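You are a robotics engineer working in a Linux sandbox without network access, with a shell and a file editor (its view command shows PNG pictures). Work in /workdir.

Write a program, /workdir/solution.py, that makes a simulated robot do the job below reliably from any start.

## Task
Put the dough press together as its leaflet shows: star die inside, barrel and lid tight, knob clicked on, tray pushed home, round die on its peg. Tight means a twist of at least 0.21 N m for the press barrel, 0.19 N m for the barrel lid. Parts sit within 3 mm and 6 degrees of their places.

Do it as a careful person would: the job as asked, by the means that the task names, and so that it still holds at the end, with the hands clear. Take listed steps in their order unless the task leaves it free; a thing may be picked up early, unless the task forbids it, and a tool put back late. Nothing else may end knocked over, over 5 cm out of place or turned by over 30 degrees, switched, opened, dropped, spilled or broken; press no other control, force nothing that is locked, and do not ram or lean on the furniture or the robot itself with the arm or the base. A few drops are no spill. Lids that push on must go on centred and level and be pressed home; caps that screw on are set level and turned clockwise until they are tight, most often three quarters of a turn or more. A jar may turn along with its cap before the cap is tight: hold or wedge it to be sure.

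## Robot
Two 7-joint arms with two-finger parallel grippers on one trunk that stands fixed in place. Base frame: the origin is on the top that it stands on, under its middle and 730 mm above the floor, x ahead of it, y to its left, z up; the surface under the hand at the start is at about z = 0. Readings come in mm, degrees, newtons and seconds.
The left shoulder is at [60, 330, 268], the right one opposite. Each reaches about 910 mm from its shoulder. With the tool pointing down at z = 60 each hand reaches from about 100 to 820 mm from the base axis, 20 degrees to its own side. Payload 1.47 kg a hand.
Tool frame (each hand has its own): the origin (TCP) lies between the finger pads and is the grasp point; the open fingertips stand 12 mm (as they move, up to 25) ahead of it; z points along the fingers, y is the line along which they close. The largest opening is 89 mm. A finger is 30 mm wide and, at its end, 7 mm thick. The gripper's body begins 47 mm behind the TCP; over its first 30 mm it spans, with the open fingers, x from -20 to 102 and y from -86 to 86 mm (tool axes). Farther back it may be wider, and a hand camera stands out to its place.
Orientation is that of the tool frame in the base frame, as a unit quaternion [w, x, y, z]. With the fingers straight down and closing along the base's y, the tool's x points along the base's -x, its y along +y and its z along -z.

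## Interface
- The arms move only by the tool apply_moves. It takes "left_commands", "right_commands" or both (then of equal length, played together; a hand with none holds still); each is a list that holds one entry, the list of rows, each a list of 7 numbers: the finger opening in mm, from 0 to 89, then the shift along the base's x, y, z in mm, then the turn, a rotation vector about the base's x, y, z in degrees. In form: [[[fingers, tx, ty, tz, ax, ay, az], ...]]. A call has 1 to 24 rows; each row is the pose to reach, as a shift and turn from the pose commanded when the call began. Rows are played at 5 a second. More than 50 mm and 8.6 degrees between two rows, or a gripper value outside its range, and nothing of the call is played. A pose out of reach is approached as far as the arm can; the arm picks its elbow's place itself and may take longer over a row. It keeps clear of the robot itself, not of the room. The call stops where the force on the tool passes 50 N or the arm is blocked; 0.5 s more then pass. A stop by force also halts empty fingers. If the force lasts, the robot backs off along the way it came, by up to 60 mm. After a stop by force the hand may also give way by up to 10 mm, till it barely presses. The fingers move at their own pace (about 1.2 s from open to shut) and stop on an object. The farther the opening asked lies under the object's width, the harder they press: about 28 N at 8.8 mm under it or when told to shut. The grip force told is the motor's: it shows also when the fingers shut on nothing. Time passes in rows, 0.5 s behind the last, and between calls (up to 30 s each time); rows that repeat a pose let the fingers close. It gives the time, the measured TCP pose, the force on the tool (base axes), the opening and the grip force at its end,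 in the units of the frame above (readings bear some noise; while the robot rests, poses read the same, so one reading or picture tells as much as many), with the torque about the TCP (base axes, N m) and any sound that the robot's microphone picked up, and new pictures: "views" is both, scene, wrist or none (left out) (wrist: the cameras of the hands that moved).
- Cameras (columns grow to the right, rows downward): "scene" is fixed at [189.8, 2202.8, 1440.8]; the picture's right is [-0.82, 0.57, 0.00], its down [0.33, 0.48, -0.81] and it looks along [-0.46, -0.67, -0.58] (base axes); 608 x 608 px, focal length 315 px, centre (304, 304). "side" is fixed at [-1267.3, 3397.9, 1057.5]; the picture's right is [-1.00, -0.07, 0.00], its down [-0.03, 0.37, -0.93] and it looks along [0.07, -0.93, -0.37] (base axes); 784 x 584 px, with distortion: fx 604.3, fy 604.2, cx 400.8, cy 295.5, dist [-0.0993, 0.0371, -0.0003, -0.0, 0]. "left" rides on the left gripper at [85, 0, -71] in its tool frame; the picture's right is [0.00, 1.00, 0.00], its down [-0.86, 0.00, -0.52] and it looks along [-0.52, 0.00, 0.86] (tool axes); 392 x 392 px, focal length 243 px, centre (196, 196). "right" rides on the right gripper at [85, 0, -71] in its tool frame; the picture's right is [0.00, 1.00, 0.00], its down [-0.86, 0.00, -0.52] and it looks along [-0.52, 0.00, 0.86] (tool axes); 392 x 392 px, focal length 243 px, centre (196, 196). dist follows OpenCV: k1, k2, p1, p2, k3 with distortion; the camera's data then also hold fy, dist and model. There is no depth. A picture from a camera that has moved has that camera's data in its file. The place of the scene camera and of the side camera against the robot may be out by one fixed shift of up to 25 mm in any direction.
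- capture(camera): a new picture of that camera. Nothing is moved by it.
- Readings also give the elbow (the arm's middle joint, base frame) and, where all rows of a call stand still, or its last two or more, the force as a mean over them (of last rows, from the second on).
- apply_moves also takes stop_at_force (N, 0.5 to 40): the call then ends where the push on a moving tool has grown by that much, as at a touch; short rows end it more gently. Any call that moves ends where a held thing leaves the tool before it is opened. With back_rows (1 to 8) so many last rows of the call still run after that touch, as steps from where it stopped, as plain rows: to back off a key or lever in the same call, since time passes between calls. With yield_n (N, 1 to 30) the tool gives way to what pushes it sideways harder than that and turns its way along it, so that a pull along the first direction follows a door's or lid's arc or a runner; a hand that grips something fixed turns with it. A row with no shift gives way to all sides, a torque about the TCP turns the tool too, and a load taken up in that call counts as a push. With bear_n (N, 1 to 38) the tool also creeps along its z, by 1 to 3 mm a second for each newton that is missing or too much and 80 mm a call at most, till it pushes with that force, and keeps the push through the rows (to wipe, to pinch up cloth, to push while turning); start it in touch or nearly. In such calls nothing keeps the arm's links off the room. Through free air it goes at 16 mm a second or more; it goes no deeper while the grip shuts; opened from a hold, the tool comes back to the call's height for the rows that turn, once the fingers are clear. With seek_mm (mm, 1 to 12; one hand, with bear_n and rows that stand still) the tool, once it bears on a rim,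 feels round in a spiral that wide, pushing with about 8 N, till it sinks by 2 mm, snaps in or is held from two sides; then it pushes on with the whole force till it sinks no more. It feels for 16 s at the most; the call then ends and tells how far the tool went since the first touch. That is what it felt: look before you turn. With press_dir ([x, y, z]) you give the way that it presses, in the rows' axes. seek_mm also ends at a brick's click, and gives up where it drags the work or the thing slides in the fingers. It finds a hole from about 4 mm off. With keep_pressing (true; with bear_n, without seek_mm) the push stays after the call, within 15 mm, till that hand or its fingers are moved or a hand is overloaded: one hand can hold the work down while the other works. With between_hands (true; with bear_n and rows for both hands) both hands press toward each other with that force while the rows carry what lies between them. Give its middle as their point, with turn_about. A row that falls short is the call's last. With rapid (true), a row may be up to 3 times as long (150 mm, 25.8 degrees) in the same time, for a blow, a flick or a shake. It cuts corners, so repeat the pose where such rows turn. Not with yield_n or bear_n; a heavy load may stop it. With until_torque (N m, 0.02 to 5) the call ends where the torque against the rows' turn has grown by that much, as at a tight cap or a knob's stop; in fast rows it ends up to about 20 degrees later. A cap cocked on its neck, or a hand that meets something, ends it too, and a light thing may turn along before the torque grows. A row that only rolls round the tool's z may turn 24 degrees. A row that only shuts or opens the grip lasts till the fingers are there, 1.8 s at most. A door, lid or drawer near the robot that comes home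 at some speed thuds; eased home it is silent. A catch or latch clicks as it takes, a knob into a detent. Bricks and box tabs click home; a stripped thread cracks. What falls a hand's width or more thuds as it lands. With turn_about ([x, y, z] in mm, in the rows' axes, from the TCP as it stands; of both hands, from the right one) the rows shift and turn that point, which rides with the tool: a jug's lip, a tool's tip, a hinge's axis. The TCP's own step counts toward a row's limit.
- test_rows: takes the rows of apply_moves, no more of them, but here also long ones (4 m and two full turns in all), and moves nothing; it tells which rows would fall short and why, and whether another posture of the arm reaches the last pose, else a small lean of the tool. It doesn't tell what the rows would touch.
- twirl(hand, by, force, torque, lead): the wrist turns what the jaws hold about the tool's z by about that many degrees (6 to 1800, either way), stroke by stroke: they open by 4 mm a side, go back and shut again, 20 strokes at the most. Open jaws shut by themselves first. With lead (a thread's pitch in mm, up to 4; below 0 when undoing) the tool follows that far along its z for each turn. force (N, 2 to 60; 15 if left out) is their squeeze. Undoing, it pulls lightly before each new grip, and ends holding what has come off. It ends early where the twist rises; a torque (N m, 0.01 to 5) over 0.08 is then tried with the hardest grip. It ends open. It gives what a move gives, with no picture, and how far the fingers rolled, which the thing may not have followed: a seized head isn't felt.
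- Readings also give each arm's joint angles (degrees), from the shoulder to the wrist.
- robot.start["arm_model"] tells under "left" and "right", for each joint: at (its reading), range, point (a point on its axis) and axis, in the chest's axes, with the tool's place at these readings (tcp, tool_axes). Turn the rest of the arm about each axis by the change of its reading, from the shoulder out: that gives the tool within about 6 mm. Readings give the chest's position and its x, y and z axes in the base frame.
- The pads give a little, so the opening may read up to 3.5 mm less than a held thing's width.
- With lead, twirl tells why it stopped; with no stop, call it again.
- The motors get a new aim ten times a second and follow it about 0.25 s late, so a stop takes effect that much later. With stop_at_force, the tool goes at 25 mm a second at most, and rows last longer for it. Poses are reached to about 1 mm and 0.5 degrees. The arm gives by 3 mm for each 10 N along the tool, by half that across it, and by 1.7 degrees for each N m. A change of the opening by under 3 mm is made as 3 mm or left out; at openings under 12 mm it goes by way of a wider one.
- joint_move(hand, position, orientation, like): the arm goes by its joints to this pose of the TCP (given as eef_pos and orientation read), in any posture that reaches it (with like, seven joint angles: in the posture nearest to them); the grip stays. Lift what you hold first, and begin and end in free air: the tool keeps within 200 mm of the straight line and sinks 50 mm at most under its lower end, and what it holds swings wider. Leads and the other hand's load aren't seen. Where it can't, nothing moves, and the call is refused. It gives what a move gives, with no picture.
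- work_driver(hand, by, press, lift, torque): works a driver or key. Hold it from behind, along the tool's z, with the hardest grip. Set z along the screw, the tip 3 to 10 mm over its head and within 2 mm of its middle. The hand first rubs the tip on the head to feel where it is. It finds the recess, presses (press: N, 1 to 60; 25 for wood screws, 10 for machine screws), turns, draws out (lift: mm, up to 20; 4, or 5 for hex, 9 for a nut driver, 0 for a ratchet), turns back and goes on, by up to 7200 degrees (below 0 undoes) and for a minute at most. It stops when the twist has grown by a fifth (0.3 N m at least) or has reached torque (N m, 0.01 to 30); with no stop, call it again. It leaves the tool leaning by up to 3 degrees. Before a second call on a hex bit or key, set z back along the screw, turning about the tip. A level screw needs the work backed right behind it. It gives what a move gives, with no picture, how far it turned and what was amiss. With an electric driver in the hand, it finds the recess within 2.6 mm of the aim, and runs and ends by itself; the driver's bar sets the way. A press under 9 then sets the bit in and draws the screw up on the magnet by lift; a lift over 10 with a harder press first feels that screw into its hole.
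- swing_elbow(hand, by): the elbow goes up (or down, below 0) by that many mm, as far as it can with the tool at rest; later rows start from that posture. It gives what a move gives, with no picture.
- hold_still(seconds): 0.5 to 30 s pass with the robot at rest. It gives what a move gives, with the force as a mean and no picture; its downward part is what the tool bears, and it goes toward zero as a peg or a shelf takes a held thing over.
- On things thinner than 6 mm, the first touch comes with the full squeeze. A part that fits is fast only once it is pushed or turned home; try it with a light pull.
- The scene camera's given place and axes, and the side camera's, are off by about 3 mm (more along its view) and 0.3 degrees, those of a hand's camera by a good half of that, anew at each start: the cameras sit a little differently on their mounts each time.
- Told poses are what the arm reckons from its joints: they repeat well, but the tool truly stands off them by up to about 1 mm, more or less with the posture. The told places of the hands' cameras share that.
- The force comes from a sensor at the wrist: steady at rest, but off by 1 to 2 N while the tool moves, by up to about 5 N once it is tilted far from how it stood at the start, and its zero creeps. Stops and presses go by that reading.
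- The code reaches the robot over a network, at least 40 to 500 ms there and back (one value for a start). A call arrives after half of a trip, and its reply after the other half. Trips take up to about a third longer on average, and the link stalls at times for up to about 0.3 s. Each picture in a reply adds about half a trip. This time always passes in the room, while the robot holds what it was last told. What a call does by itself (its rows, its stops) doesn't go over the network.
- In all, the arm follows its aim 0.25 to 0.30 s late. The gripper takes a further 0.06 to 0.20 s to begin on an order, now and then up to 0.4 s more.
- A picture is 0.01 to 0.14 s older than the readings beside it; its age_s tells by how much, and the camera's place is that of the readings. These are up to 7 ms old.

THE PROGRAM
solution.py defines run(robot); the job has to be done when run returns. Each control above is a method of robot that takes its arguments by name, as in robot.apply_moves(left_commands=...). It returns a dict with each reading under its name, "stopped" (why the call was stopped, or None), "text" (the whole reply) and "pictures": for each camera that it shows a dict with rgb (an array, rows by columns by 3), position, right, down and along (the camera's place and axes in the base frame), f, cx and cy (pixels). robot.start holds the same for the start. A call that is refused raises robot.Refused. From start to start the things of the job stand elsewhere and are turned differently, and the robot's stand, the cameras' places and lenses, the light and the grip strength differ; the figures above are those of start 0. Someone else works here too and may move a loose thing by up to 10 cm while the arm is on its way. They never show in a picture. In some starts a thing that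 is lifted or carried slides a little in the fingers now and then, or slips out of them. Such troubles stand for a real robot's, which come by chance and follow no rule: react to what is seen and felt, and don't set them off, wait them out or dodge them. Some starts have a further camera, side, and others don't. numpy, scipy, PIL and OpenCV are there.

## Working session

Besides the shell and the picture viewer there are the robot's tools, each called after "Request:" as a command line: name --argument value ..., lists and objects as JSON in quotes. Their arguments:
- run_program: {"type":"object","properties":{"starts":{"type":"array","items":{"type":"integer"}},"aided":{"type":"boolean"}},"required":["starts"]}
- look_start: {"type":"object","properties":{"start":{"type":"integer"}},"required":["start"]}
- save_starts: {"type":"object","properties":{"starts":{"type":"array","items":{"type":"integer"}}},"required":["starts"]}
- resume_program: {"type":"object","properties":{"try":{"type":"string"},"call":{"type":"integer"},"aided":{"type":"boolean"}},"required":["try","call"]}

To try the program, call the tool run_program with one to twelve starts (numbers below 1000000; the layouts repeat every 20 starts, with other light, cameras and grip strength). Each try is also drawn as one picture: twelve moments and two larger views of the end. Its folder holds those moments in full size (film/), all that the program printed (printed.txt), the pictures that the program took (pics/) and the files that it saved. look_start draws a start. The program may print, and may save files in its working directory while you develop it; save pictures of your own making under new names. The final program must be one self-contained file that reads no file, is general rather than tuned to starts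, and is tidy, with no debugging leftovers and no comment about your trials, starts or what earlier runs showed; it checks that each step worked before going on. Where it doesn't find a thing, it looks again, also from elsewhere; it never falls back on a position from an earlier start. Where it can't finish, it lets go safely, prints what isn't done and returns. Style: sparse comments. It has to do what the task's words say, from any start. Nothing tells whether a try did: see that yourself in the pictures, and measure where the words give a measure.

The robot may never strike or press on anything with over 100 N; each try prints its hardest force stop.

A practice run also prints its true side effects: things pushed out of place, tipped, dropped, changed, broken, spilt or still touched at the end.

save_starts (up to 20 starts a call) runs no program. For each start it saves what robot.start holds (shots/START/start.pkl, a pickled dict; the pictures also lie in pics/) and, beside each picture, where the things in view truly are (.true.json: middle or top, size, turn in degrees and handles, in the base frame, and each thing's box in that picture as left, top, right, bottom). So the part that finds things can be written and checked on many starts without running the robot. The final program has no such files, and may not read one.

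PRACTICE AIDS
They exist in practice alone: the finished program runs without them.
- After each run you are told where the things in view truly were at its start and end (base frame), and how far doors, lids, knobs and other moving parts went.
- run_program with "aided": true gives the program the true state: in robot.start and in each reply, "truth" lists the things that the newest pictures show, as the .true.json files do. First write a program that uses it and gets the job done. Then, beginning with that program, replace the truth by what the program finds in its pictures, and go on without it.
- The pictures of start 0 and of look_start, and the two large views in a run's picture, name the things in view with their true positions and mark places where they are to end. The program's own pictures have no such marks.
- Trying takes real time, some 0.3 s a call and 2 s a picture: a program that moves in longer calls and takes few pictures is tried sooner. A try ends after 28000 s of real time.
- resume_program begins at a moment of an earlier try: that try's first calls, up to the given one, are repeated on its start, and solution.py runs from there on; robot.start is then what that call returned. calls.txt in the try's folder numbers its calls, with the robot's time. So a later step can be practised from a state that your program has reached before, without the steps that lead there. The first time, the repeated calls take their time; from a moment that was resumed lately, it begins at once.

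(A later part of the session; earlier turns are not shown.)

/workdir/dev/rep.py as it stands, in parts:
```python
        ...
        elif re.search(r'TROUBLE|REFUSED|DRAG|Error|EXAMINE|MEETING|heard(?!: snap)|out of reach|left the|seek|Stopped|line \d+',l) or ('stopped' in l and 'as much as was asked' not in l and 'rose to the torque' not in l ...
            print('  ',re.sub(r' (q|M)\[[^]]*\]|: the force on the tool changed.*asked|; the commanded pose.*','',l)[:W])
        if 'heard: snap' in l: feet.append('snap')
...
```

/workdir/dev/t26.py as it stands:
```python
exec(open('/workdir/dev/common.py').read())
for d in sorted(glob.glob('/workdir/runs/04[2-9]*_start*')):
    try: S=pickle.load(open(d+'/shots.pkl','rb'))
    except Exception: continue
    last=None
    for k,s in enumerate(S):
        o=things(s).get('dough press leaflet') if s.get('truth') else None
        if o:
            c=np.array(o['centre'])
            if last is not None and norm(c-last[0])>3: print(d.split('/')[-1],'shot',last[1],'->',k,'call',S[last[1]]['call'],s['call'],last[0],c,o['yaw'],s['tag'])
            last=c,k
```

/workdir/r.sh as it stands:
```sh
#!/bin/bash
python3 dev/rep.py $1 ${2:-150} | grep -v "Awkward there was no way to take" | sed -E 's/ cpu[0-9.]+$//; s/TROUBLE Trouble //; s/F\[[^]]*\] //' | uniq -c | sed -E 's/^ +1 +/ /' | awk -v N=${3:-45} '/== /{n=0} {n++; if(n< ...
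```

Request:
run_program --starts '[180,168,178,163,169,170,172,173,174,175,176,200]' --aided true

```text
start 180: the program ran to its end; ended at 738 s after 342 calls; force stops 0; side effects: none; picture: runs/043_start180/film.png
truly, at the start (base frame, mm): star die middle [334.0, 78.0, 6.0], turned -93.0 degrees; plunger middle [592.0, 159.0, 63.0], turned -108.0 degrees; catch tray middle [356.0, 174.0, 13.0], turned 66.0 degrees; round die middle [313.0, -283.0, 6.0], turned 31.0 degrees; press barrel middle [218.0, -258.0, 27.0], turned -98.0 degrees; barrel lid middle [182.0, -82.0, 10.0], turned 133.0 degrees; palm knob middle [368.0, -413.0, 15.0], turned -84.0 degrees; dough press leaflet middle [591.0, -113.0, 133.0], turned -90.0 degrees
truly, at the end (base frame, mm): plunger middle [370.0, -71.0, 159.0], turned -123.0 degrees; catch tray middle [348.0, -71.0, 25.0], turned -90.0 degrees; round die middle [340.0, -175.0, 18.0], turned -10.0 degrees; press barrel middle [370.0, -70.0, 127.0], turned -20.0 degrees; barrel lid middle [370.0, -70.0, 176.0], turned 133.0 degrees; palm knob middle [370.0, -71.0, 224.0], turned 24.0 degrees

start 168: the program ran to its end; ended at 1112 s after 594 calls; force stops 0; side effects: none; picture: runs/043_start168/film.png
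truly, at the start (base frame, mm): star die middle [294.0, 181.0, 6.0], turned 106.0 degrees; plunger middle [189.0, 386.0, 63.0], turned -159.0 degrees; catch tray middle [356.0, 356.0, 13.0], turned -106.0 degrees; round die middle [271.0, -191.0, 6.0], turned -164.0 degrees; press barrel middle [382.0, -243.0, 27.0], turned 174.0 degrees; barrel lid middle [604.0, 262.0, 10.0], turned 163.0 degrees; palm knob middle [253.0, -290.0, 15.0], turned -112.0 degrees; dough press leaflet middle [569.0, -51.0, 133.0], turned -90.0 degrees; caddy handle middle [460.0, 530.0, 67.0], turned -90.0 degrees; dye pot middle [360.0, 520.0, 29.0], turned -90.0 degrees; pot lid middle [260.0, 520.0, 11.0], turned -90.0 degrees
truly, at the end (base frame, mm): star die middle [370.0, 30.0, 90.0], turned 104.0 degrees; plunger middle [370.0, 30.0, 159.0], turned -151.0 degrees; catch tray middle [348.0, 31.0, 25.0], turned -90.0 degrees; round die middle [341.0, -75.0, 18.0], turned 39.0 degrees; press barrel middle [370.0, 30.0, 127.0], turned -33.0 degrees; barrel lid middle [370.0, 30.0, 176.0], turned 162.0 degrees; palm knob middle [370.0, 30.0, 224.0], turned -66.0 degrees

start 178: the program ran to its end; ended at 816 s after 436 calls; force stops 0; side effects: none; picture: runs/043_start178/film.png
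truly, at the start (base frame, mm): star die middle [213.0, 142.0, 6.0], turned -75.0 degrees; plunger middle [540.0, 352.0, 63.0], turned 108.0 degrees; catch tray middle [332.0, 215.0, 13.0], turned 15.0 degrees; round die middle [179.0, -8.0, 6.0], turned 54.0 degrees; press barrel middle [233.0, -243.0, 27.0], turned 99.0 degrees; barrel lid middle [187.0, 256.0, 10.0], turned 165.0 degrees; palm knob middle [442.0, -300.0, 15.0], turned 51.0 degrees; dough press leaflet middle [596.0, 35.0, 133.0], turned -90.0 degrees
truly, at the end (base frame, mm): star die middle [370.0, 30.0, 90.0], turned -110.0 degrees; plunger middle [370.0, 30.0, 159.0], turned 88.0 degrees; catch tray middle [348.0, 30.0, 25.0], turned 90.0 degrees; round die middle [340.0, -76.0, 18.0], turned -130.0 degrees; press barrel middle [370.0, 30.0, 127.0], turned 78.0 degrees; barrel lid middle [370.0, 30.0, 176.0], turned 56.0 degrees; palm knob middle [370.0, 30.0, 224.0], turned 81.0 degrees

start 163: the program ran to its end; ended at 753 s after 408 calls; force stops 0; side effects: none; picture: runs/043_start163/film.png
truly, at the start (base frame, mm): star die middle [320.0, 165.0, 6.0], turned 169.0 degrees; plunger middle [396.0, 80.0, 63.0], turned -175.0 degrees; catch tray middle [178.0, -199.0, 13.0], turned -34.0 degrees; round die middle [324.0, -15.0, 6.0], turned 162.0 degrees; press barrel middle [210.0, -549.0, 27.0], turned 18.0 degrees; barrel lid middle [415.0, -31.0, 10.0], turned -5.0 degrees; palm knob middle [260.0, -377.0, 15.0], turned -123.0 degrees; dough press leaflet middle [586.0, -180.0, 133.0], turned -92.0 degrees; caddy handle middle [460.0, 330.0, 67.0], turned -90.0 degrees
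truly, at the end (base frame, mm): star die middle [370.0, -171.0, 90.0], turned 170.0 degrees; plunger middle [370.0, -171.0, 159.0], turned -171.0 degrees; catch tray middle [348.0, -171.0, 25.0], turned 90.0 degrees; round die middle [341.0, -274.0, 18.0], turned -61.0 degrees; press barrel middle [370.0, -170.0, 127.0], turned -120.0 degrees; barrel lid middle [370.0, -170.0, 176.0], turned -51.0 degrees; palm knob middle [370.0, -171.0, 224.0], turned -7.0 degrees

start 169: the program ran to its end; ended at 864 s after 478 calls; force stops 0; side effects: none; picture: runs/043_start169/film.png
truly, at the start (base frame, mm): star die middle [399.0, 177.0, 6.0], turned 110.0 degrees; plunger middle [468.0, 300.0, 63.0], turned -57.0 degrees; catch tray middle [192.0, 194.0, 13.0], turned -37.0 degrees; round die middle [67.0, -119.0, 6.0], turned 83.0 degrees; press barrel middle [348.0, -325.0, 27.0], turned -69.0 degrees; barrel lid middle [135.0, -26.0, 10.0], turned -168.0 degrees; palm knob middle [247.0, -374.0, 15.0], turned -60.0 degrees; dough press leaflet middle [568.0, -8.0, 133.0], turned -92.0 degrees
truly, at the end (base frame, mm): plunger middle [320.0, 30.0, 159.0], turned -108.0 degrees; catch tray middle [298.0, 29.0, 25.0], turned 90.0 degrees; round die middle [289.0, -74.0, 18.0], turned 59.0 degrees; press barrel middle [320.0, 30.0, 127.0], turned 149.0 degrees; barrel lid middle [320.0, 30.0, 176.0], turned -128.0 degrees; palm knob middle [320.0, 30.0, 224.0], turned 133.0 degrees

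start 170: the program ran to its end; ended at 858 s after 434 calls; force stops 0; side effects: none; picture: runs/043_start170/film.png
truly, at the start (base frame, mm): star die middle [179.0, 21.0, 6.0], turned -51.0 degrees; plunger middle [335.0, 175.0, 63.0], turned 44.0 degrees; catch tray middle [366.0, 357.0, 13.0], turned -146.0 degrees; round die middle [335.0, -256.0, 6.0], turned 37.0 degrees; press barrel middle [406.0, -67.0, 27.0], turned 95.0 degrees; barrel lid middle [166.0, 111.0, 10.0], turned -141.0 degrees; palm knob middle [272.0, -331.0, 15.0], turned 86.0 degrees; dough press leaflet middle [561.0, -57.0, 133.0], turned -90.0 degrees
truly, at the end (base frame, mm): star die middle [321.0, -20.0, 90.0], turned -83.0 degrees; plunger middle [320.0, -19.0, 159.0], turned -3.0 degrees; catch tray middle [298.0, -19.0, 25.0], turned 90.0 degrees; round die middle [290.0, -124.0, 18.0], turned 65.0 degrees; press barrel middle [320.0, -20.0, 127.0], turned 97.0 degrees; barrel lid middle [320.0, -20.0, 176.0], turned -150.0 degrees; palm knob middle [320.0, -19.0, 224.0], turned 115.0 degrees

start 172: the program ran to its end; ended at 864 s after 420 calls; force stops 0; side effects: none; picture: runs/043_start172/film.png
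truly, at the start (base frame, mm): star die middle [204.0, 182.0, 6.0], turned 35.0 degrees; plunger middle [332.0, 283.0, 63.0], turned 14.0 degrees; catch tray middle [183.0, 392.0, 13.0], turned -2.0 degrees; press barrel middle [206.0, -332.0, 27.0], turned -50.0 degrees; barrel lid middle [359.0, 114.0, 10.0], turned -62.0 degrees; palm knob middle [97.0, -10.0, 15.0], turned -119.0 degrees; dough press leaflet middle [524.0, 10.0, 133.0], turned -90.0 degrees; caddy handle middle [360.0, 530.0, 67.0], turned -90.0 degrees; dye pot middle [260.0, 520.0, 29.0], turned -90.0 degrees
truly, at the end (base frame, mm): star die middle [270.0, 30.0, 90.0], turned -10.0 degrees; plunger middle [269.0, 30.0, 159.0], turned 57.0 degrees; catch tray middle [248.0, 30.0, 25.0], turned 89.0 degrees; round die middle [240.0, -74.0, 18.0], turned -18.0 degrees; press barrel middle [270.0, 30.0, 127.0], turned 161.0 degrees; barrel lid middle [270.0, 30.0, 176.0], turned -32.0 degrees; palm knob middle [269.0, 30.0, 224.0], turned -81.0 degrees

start 173: the program ran to its end; ended at 730 s after 385 calls; force stops 0; side effects: none; picture: runs/043_start173/film.png
truly, at the start (base frame, mm): star die middle [353.0, 249.0, 6.0], turned 170.0 degrees; plunger middle [428.0, -3.0, 63.0], turned 12.0 degrees; catch tray middle [115.0, 109.0, 13.0], turned 69.0 degrees; round die middle [421.0, 132.0, 6.0], turned -34.0 degrees; press barrel middle [361.0, -287.0, 27.0], turned 80.0 degrees; barrel lid middle [175.0, 231.0, 10.0], turned -35.0 degrees; palm knob middle [374.0, -103.0, 15.0], turned 178.0 degrees; dough press leaflet middle [574.0, 60.0, 133.0], turned -90.0 degrees
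truly, at the end (base frame, mm): star die middle [320.0, 80.0, 90.0], turned -161.0 degrees; plunger middle [320.0, 80.0, 159.0], turned -15.0 degrees; catch tray middle [298.0, 81.0, 25.0], turned -90.0 degrees; round die middle [291.0, -24.0, 18.0], turned 92.0 degrees; press barrel middle [320.0, 80.0, 127.0], turned 46.0 degrees; barrel lid middle [320.0, 80.0, 176.0], turned -122.0 degrees; palm knob middle [320.0, 80.0, 224.0], turned -168.0 degrees

start 174: the program ran to its end; ended at 869 s after 421 calls; force stops 0; side effects: none; picture: runs/043_start174/film.png
truly, at the start (base frame, mm): star die middle [244.0, -221.0, 6.0], turned 48.0 degrees; plunger middle [393.0, 121.0, 63.0], turned 127.0 degrees; catch tray middle [188.0, 257.0, 13.0], turned 165.0 degrees; round die middle [170.0, -190.0, 6.0], turned 20.0 degrees; press barrel middle [377.0, -359.0, 27.0], turned 128.0 degrees; barrel lid middle [452.0, 24.0, 10.0], turned 90.0 degrees; palm knob middle [205.0, -417.0, 15.0], turned 81.0 degrees; dough press leaflet middle [626.0, -94.0, 133.0], turned -90.0 degrees
truly, at the end (base frame, mm): plunger middle [370.0, -70.0, 159.0], turned 135.0 degrees; catch tray middle [349.0, -71.0, 25.0], turned 90.0 degrees; round die middle [340.0, -174.0, 18.0], turned 111.0 degrees; press barrel middle [370.0, -70.0, 127.0], turned -53.0 degrees; barrel lid middle [370.0, -70.0, 176.0], turned 62.0 degrees; palm knob middle [370.0, -70.0, 224.0], turned 122.0 degrees

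start 175: the program ran to its end; ended at 649 s after 339 calls; force stops 0; side effects: none; picture: runs/043_start175/film.png
truly, at the start (base frame, mm): star die middle [386.0, 374.0, 6.0], turned 175.0 degrees; plunger middle [114.0, 73.0, 63.0], turned -64.0 degrees; catch tray middle [213.0, 254.0, 13.0], turned -135.0 degrees; round die middle [146.0, -45.0, 6.0], turned 47.0 degrees; press barrel middle [355.0, -210.0, 27.0], turned 16.0 degrees; barrel lid middle [389.0, 214.0, 10.0], turned 136.0 degrees; palm knob middle [405.0, -110.0, 15.0], turned -47.0 degrees; dough press leaflet middle [571.0, 117.0, 133.0], turned -88.0 degrees
truly, at the end (base frame, mm): star die middle [320.0, 80.0, 90.0], turned 87.0 degrees; plunger middle [319.0, 80.0, 159.0], turned -64.0 degrees; catch tray middle [298.0, 80.0, 25.0], turned 90.0 degrees; round die middle [290.0, -24.0, 18.0], turned 38.0 degrees; press barrel middle [320.0, 80.0, 127.0], turned 134.0 degrees; barrel lid middle [320.0, 80.0, 176.0], turned 163.0 degrees; palm knob middle [319.0, 80.0, 224.0], turned -4.0 degrees

start 176: the program ran to its end; ended at 802 s after 377 calls; force stops 0; side effects: none; picture: runs/043_start176/film.png
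truly, at the start (base frame, mm): star die middle [359.0, 107.0, 6.0], turned -49.0 degrees; plunger middle [189.0, -27.0, 63.0], turned -113.0 degrees; catch tray middle [96.0, 174.0, 13.0], turned -38.0 degrees; round die middle [323.0, -231.0, 6.0], turned 5.0 degrees; press barrel middle [256.0, -419.0, 27.0], turned -70.0 degrees; barrel lid middle [359.0, 217.0, 10.0], turned -73.0 degrees; palm knob middle [91.0, -117.0, 15.0], turned -162.0 degrees; dough press leaflet middle [574.0, -40.0, 133.0], turned -90.0 degrees
truly, at the end (base frame, mm): plunger middle [320.0, -20.0, 159.0], turned -72.0 degrees; catch tray middle [298.0, -20.0, 25.0], turned 90.0 degrees; round die middle [290.0, -125.0, 18.0], turned -119.0 degrees; press barrel middle [320.0, -20.0, 127.0], turned 143.0 degrees; barrel lid middle [320.0, -20.0, 176.0], turned -53.0 degrees; palm knob middle [320.0, -20.0, 224.0], turned -145.0 degrees

start 200: the program ran to its end; ended at 899 s after 431 calls; force stops 0; side effects: none; picture: runs/043_start200/film.png
truly, at the start (base frame, mm): star die middle [334.0, 78.0, 6.0], turned -93.0 degrees; plunger middle [592.0, 159.0, 63.0], turned -108.0 degrees; catch tray middle [356.0, 174.0, 13.0], turned 66.0 degrees; round die middle [313.0, -283.0, 6.0], turned 31.0 degrees; press barrel middle [218.0, -258.0, 27.0], turned -98.0 degrees; barrel lid middle [182.0, -82.0, 10.0], turned 133.0 degrees; palm knob middle [368.0, -413.0, 15.0], turned -84.0 degrees; dough press leaflet middle [591.0, -113.0, 133.0], turned -90.0 degrees; caddy handle middle [460.0, 430.0, 67.0], turned -90.0 degrees; dye pot middle [360.0, 420.0, 29.0], turned -90.0 degrees
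truly, at the end (base frame, mm): star die middle [370.0, -70.0, 90.0], turned -75.0 degrees; plunger middle [370.0, -70.0, 159.0], turned -115.0 degrees; catch tray middle [348.0, -71.0, 25.0], turned -90.0 degrees; round die middle [340.0, -174.0, 18.0], turned -26.0 degrees; press barrel middle [370.0, -70.0, 127.0], turned -27.0 degrees; barrel lid middle [370.0, -70.0, 176.0], turned -177.0 degrees; palm knob middle [370.0, -70.0, 224.0], turned 21.0 degrees
```

```bash
cd /workdir; ./r.sh 043 150 16 | grep -vE "^ held|^ [0-9]+ t.*left the tool|^ EXAMINE" | cut -c1-190 | head -80; cd dev; OMP_NUM_THREADS=1 python3 t26.py
```

```text
 == 043_start163
 94 t143.8 r leg<follow<travel<set_down<move  p[ 240.5 -539.8  156.6] tilt44.7 w32.9/0.0 like-err0 !! stopped (right hand): the held 
 the press barrel slipped out of the fingers
 (0.3) (-0.1) (0.6) (0.2) (1.0) snap (0.0) (0.4) push -54.4 True  (0.4) t 752.9 cpu 47 calls 408
 == 043_start168
 113 t193.9 l rise<pick<fetch<lower<screw_on  p[201.1 -41.8 150.4] tilt0.3 w32.8/0.0 !! stopped in row 4 (left hand): the held thing 
 the press barrel slipped out of the fingers
 the tray did not go down between its rails
 539 t1025.1 l leg<follow<travel<fetch<lower  p[ 285.6 -167.9   90.1] tilt1.7 w28.8/0.0 like-err32 !! stopped (left hand): the held t
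 the round die slipped out of the fingers
 (0.3) (-0.1) (0.1) (0.6) (1.1) snap (0.0) (0.8) push -57.0 True  (0.4) t 1112.2 cpu 87 calls 594
 == 043_start169
 282 t565.2 r leg<follow<travel<fetch<start_tray  p[422.7  87.8 174.6] tilt8.1 w42.5/0.2 like-err2 !! stopped (right hand): the held 
 the catch tray slipped out of the fingers
 MEETING [ 282.  -138.8  324.3]
 REFUSED leg<follow<travel<turn_over<straighten it found no way there; nothing moved
 TROUBLE Refusal joint_move was refused: it found no way there; nothing moved
 421 t787.8 l leg<follow<travel<fetch<lower  p[273.1 -80.4  98. ] tilt0.5 w29.2/0.0 like-err8 !! stopped (left hand): the held thing lef
 the round die slipped out of the fingers
 (0.1) (-0.4) (-0.0) (0.0) (0.7) snap (-0.4) (-0.1) push -75.1 True  (0.1) t 864.5 cpu 58 calls 477
 == 043_start170
 287 t608.4 r leg<follow<travel<fetch<start_tray  p[159.9  16.8 130.9] tilt10.5 w41.5/0.0 like-err7 !! stopped (right hand): the held
 the catch tray slipped out of the fingers
 324 t674.8 r touch<set_down<move<straighten<fetch {'stop_at_force': 5.0} p[307.6 215.4  44.7] tilt1.0 w42.0/0.1 !! stopped in row 4 
 the catch tray slipped out of the fingers
 (0.3) (-0.1) (0.1) (0.2) (0.8) snap (-0.2) (0.3) push -75.0 True  (0.2) t 857.5 cpu 42 calls 434
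 == 043_start172
 REFUSED leg<follow<park<travel<pick it found no way there; nothing moved
 TROUBLE Refusal joint_move was refused: it found no way there; nothing moved
 (0.0) (-0.2) (0.2) (0.2) (0.8) snap (-0.5) (0.5) push -75.2 True  (0.0) t 863.7 cpu 47 calls 419
 == 043_start173
 207 t389.3 l leg<follow<travel<fetch<lower  p[428.5 318.6 138.7] tilt1.1 w42.0/0.3 like-err18 !! stopped (left hand): the held thing
 the barrel lid slipped out of the fingers
 (0.6) (0.0) (0.4) (0.4) (0.8) snap (-0.3) (0.8) push -54.2 True  (0.9) t 730.0 cpu 39 calls 385
 == 043_start174
 272 t601.0 l rise<pick<fetch<start_tray<slide_in  p[175.8 215.9 122.1] tilt29.6 w42.1/0.0 !! stopped in row 4 (left hand): the held 
 the catch tray slipped out of the fingers
 373 t785.4 r leg<follow<travel<fetch<lower  p[ 441.  -401.2   93. ] tilt0.2 w28.8/0.0 like-err79 !! stopped (right hand): the held thin
 the round die slipped out of the fingers
 (-0.3) (-0.9) (-0.3) (-0.1) (0.1) snap (-0.9) (0.2) push -21.5 True  (-0.3) t 869.1 cpu 42 calls 421
 == 043_start175
 (0.1) (-0.3) (-0.2) (0.1) (0.7) snap (-0.7) (0.4) push -66.5 True  (0.4) t 649.3 cpu 27 calls 339
 == 043_start176
 (-0.1) (-0.2) (0.3) (0.5) (0.8) snap (-0.4) (0.1) push -74.7 True  (0.2) t 801.8 cpu 37 calls 377
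 == 043_start178
 92 t145.4 r touch<set_down<move<straighten<fetch {'stop_at_force': 8} p[ 397.1 -194.5  129.3] tilt50.4 w32.8/0.1 !! stopped in row 8
 the press barrel slipped out of the fingers
 (0.1) (-0.1) (0.3) (0.5) (0.9) snap (-0.1) (0.9) push -58.0 True  (0.3) t 815.6 cpu 50 calls 436
 == 043_start180
 (0.3) (-0.6) (0.2) (0.1) (0.3) snap (-0.7) (0.5) push -45.9 True  (0.4) t 738.0 cpu 25 calls 342
 == 043_start200
 288 t635.2 l go<start_tray<slide_in<fit {'stop_at_force': 15} p[213.2 -69.9  81.3] tilt10.0 w42.0/0.0 !! stopped in row 2 (left hand
 the catch tray slipped out of the fingers
 (0.1) (-0.2) (0.2) (0.4) (0.7) snap (-0.5) (0.6) push -37.0 True  (0.6) t 899.3 cpu 41 calls 431
```

```bash
cd /workdir; n=$(grep -n "did not go down between" runs/043_start168/log.txt | head -1 | cut -d: -f1); sed -n "$((n-62)),$((n-30))p" runs/043_start168/log.txt | sed -E 's/<fetch.*<fit//; s/ q\[.*\]//; s/the force on the tool changed.*//' | cut -c1-190; sed -n "$n,$((n+60))p" runs/043_start168/log.txt | grep -E "EXAMINE|CHOOSE|TROUBLE" | cut -c1-160
```

```text
407 t813.9 l rise<travel<pick<fetch<start_tray  p[368.6  29.8 295.8] tilt0.1 F[-0.5 -0.2  0.5] M[0.04, -0.08, -0.01] w0.0/18.4
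ROUTE 2 cpu0.1
408 t815.0 l leg<follow<travel<pick<fetch  p[368.7  29.9 325.5] tilt0.1 F[-0.5 -0.4  0.7] M[0.07, -0.08, -0.01] w0.0/18.4 like-err0
409 t818.8 l leg<follow<travel<pick<fetch  p[380.1 349.7 145.2] tilt9.7 F[-0.2 -0.1  0.6] M[0.03, -0.06, 0.0] w0.0/17.9 like-err2
410 t820.9 l grip<travel<pick<fetch<start_tray  p[380.1 349.  144.8] tilt10.1 F[-0.4 -0.1  0.4] M[0.04, -0.07, -0.01] w68.0/0.1
412 shot67 left still_there<pick<fetch<start_tray<slide_in
413 t825.4 l go<pick<fetch<start_tray<slide_in {'stop_at_force': 15} p[381.5 349.3  89.7] tilt10.1 F[-0.5 -0.1  0.4] M[0.02, -0.09, 0.0] w68.0/0.1
415 shot68 left still_there<pick<fetch<start_tray<slide_in
416 t828.0 l go<pick<fetch<start_tray<slide_in {'stop_at_force': 15} p[381.  349.9  84.9] tilt10.1 F[-0.5 -0.1  0.4] M[0.03, -0.09, 0.0] w68.0/0.1
417 t830.9 l touch<close_on<pick<fetch<start_tray {'stop_at_force': 8} p[380.9 350.1  34.7] tilt10.1 F[-0.8 -0.3  0.7] M[0.06, -0.13, 0.0] w68.0/0.0
418 t832.6 l grip<close_on<pick<fetch<start_tray  p[380.9 350.   34.9] tilt10.1 F[-0.4 -0.4  1.2] M[0.07, -0.09, -0.01] w56.0/28.2
420 shot69 left pick
SLIDE -0.2122112457322144
421 t835.4 l touch<pick<fetch<start_tray<slide_in {'stop_at_force': 12} p[381.5 349.6  45.3] tilt10.1 F[-0.4 -0.3  0. ] M[0.06, -0.07, -0.02] w56.0/27.8
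422 t836.9 l rise<pick<fetch<start_tray<slide_in  p[381.1 349.7 100.3] tilt10.1 F[-0.5  0.   0.3] M[0.02, -0.1, -0.01] w56.0/27.8
ROUTE 3 cpu1.5
423 t839.6 l leg<follow<travel<fetch<start_tray  p[456.3 204.3 185.4] tilt14.2 F[-1.  -0.3  0.6] M[0.06, -0.11, -0.03] w56.0/27.9 like-err1
424 t841.6 l leg<follow<travel<fetch<start_tray  p[430.4  24.7 297.5] tilt36.5 F[-0.9  0.   0.6] M[0.05, -0.05, -0.02] w56.0/28.4 like-err1
425 t842.8 l leg<follow<travel<fetch<start_tray  p[ 286.5 -128.5  417.7] tilt57.6 F[-0.3  0.4  0.9] M[0.09, 0.05, -0.06] w56.0/27.8 like-err1
426 t844.2 l leg<follow<travel<fetch<start_tray  p[180.7 -98.3 199.2] tilt24.5 F[-0.7  0.2  0. ] M[0.0, -0.1, 0.01] w56.0/28.1 like-err2
427 t846.2 l leg<follow<travel<fetch<start_tray  p[224.5  28.1 102.4] tilt10.2 F[-0.7 -0.5  0.1] M[0.09, -0.08, -0.01] w56.0/27.9 like-err2
429 shot70 left check_hold HELD catch tray off(tool) [2.4 0.8 7.3] tilt 8 vs 0
SLIDE 1.5020583982623876
430 t849.8 l go<start_tray<slide_in<fit {'stop_at_force': 15} p[224.5  29.   71.3] tilt10.1 F[-0.5  0.2  0.1] M[0.0, -0.06, -0.02] w56.0/27.6
432 shot71 left check_hold<start_tray<slide_in<fit HELD catch tray off(tool) [2.3 0.1 7.3] tilt 8 vs 0
SLIDE 2.12689322178302
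FOOT catch tray [-120.1   -0.5   34.3] cpu0.0
433 t852.5 l go<between_rails<start_tray<slide_in<fit {'stop_at_force': 15} p[223.6  28.8  62.7] tilt10.1 F[-0.7 -0.4  0.3] M[0.08, -0.09, -0.01] w56.0/27.9
FOOT catch tray [-121.1   -0.5   25.5] cpu0.0
434 t853.6 l go<between_rails<start_tray<slide_in<fit  p[223.7  28.6  62.9] tilt10.1 F[-0.7 -0.3  0.5] M[0.06, -0.08, -0.01] w56.0/27.4
435 t855.1 l between_rails<start_tray<slide_in<fit {'stop_at_force': 4} p[225.3  28.4  61.9] tilt10.6 F[-0.5  0.   1.5] M[0.03, -0.23, 0.02] w56.0/27.8 !! stopped in row 4 (left hand): 
FOOT catch tray [-119.1   -0.7   24.9] cpu0.0
FOOT catch tray [-119.1   -0.7   24.9] cpu0.0
TROUBLE Trouble the tray did not go down between its rails
EXAMINE catch tray [199.8 -40.9  13. ] tilt 0 truth ([200.0, -41.0, 13.0], 0) cpu1.2
CHOOSE catch tray [199.8 -40.9  13. ] tilt 0 truth ([200.0, -41.0, 13.0], 0) right n60 cpu1.6
```

```bash
cd /workdir && cat build.sh && ./build.sh final && wc solution.py && awk 'length>120' solution.py | wc -l && grep -n "print\|dbg\|DBG\|open(\|truth\|pickle\|imwrite" solution.py; python3 -m pyflakes solution.py 2>&1 | head; grep -c "#" solution.py
```

```text
#!/bin/bash
cd /workdir
if [ "$1" = final ]; then cat dev/p[0-9]_*.py > solution.py; else cat dev/p[0-9]_*.py dev/dbg.py > solution.py; fi
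python3 -m py_compile solution.py && wc -l solution.py
1981 solution.py
 1981 12352 99199 solution.py
0
1092:    """The leaflet's pose, from the blue plan printed near its foot, and the misfit in mm."""
1980:        print(f"Stopped, as {trouble}. Not fitted: {undone}.")
python3.13: No module named pyflakes
22
```

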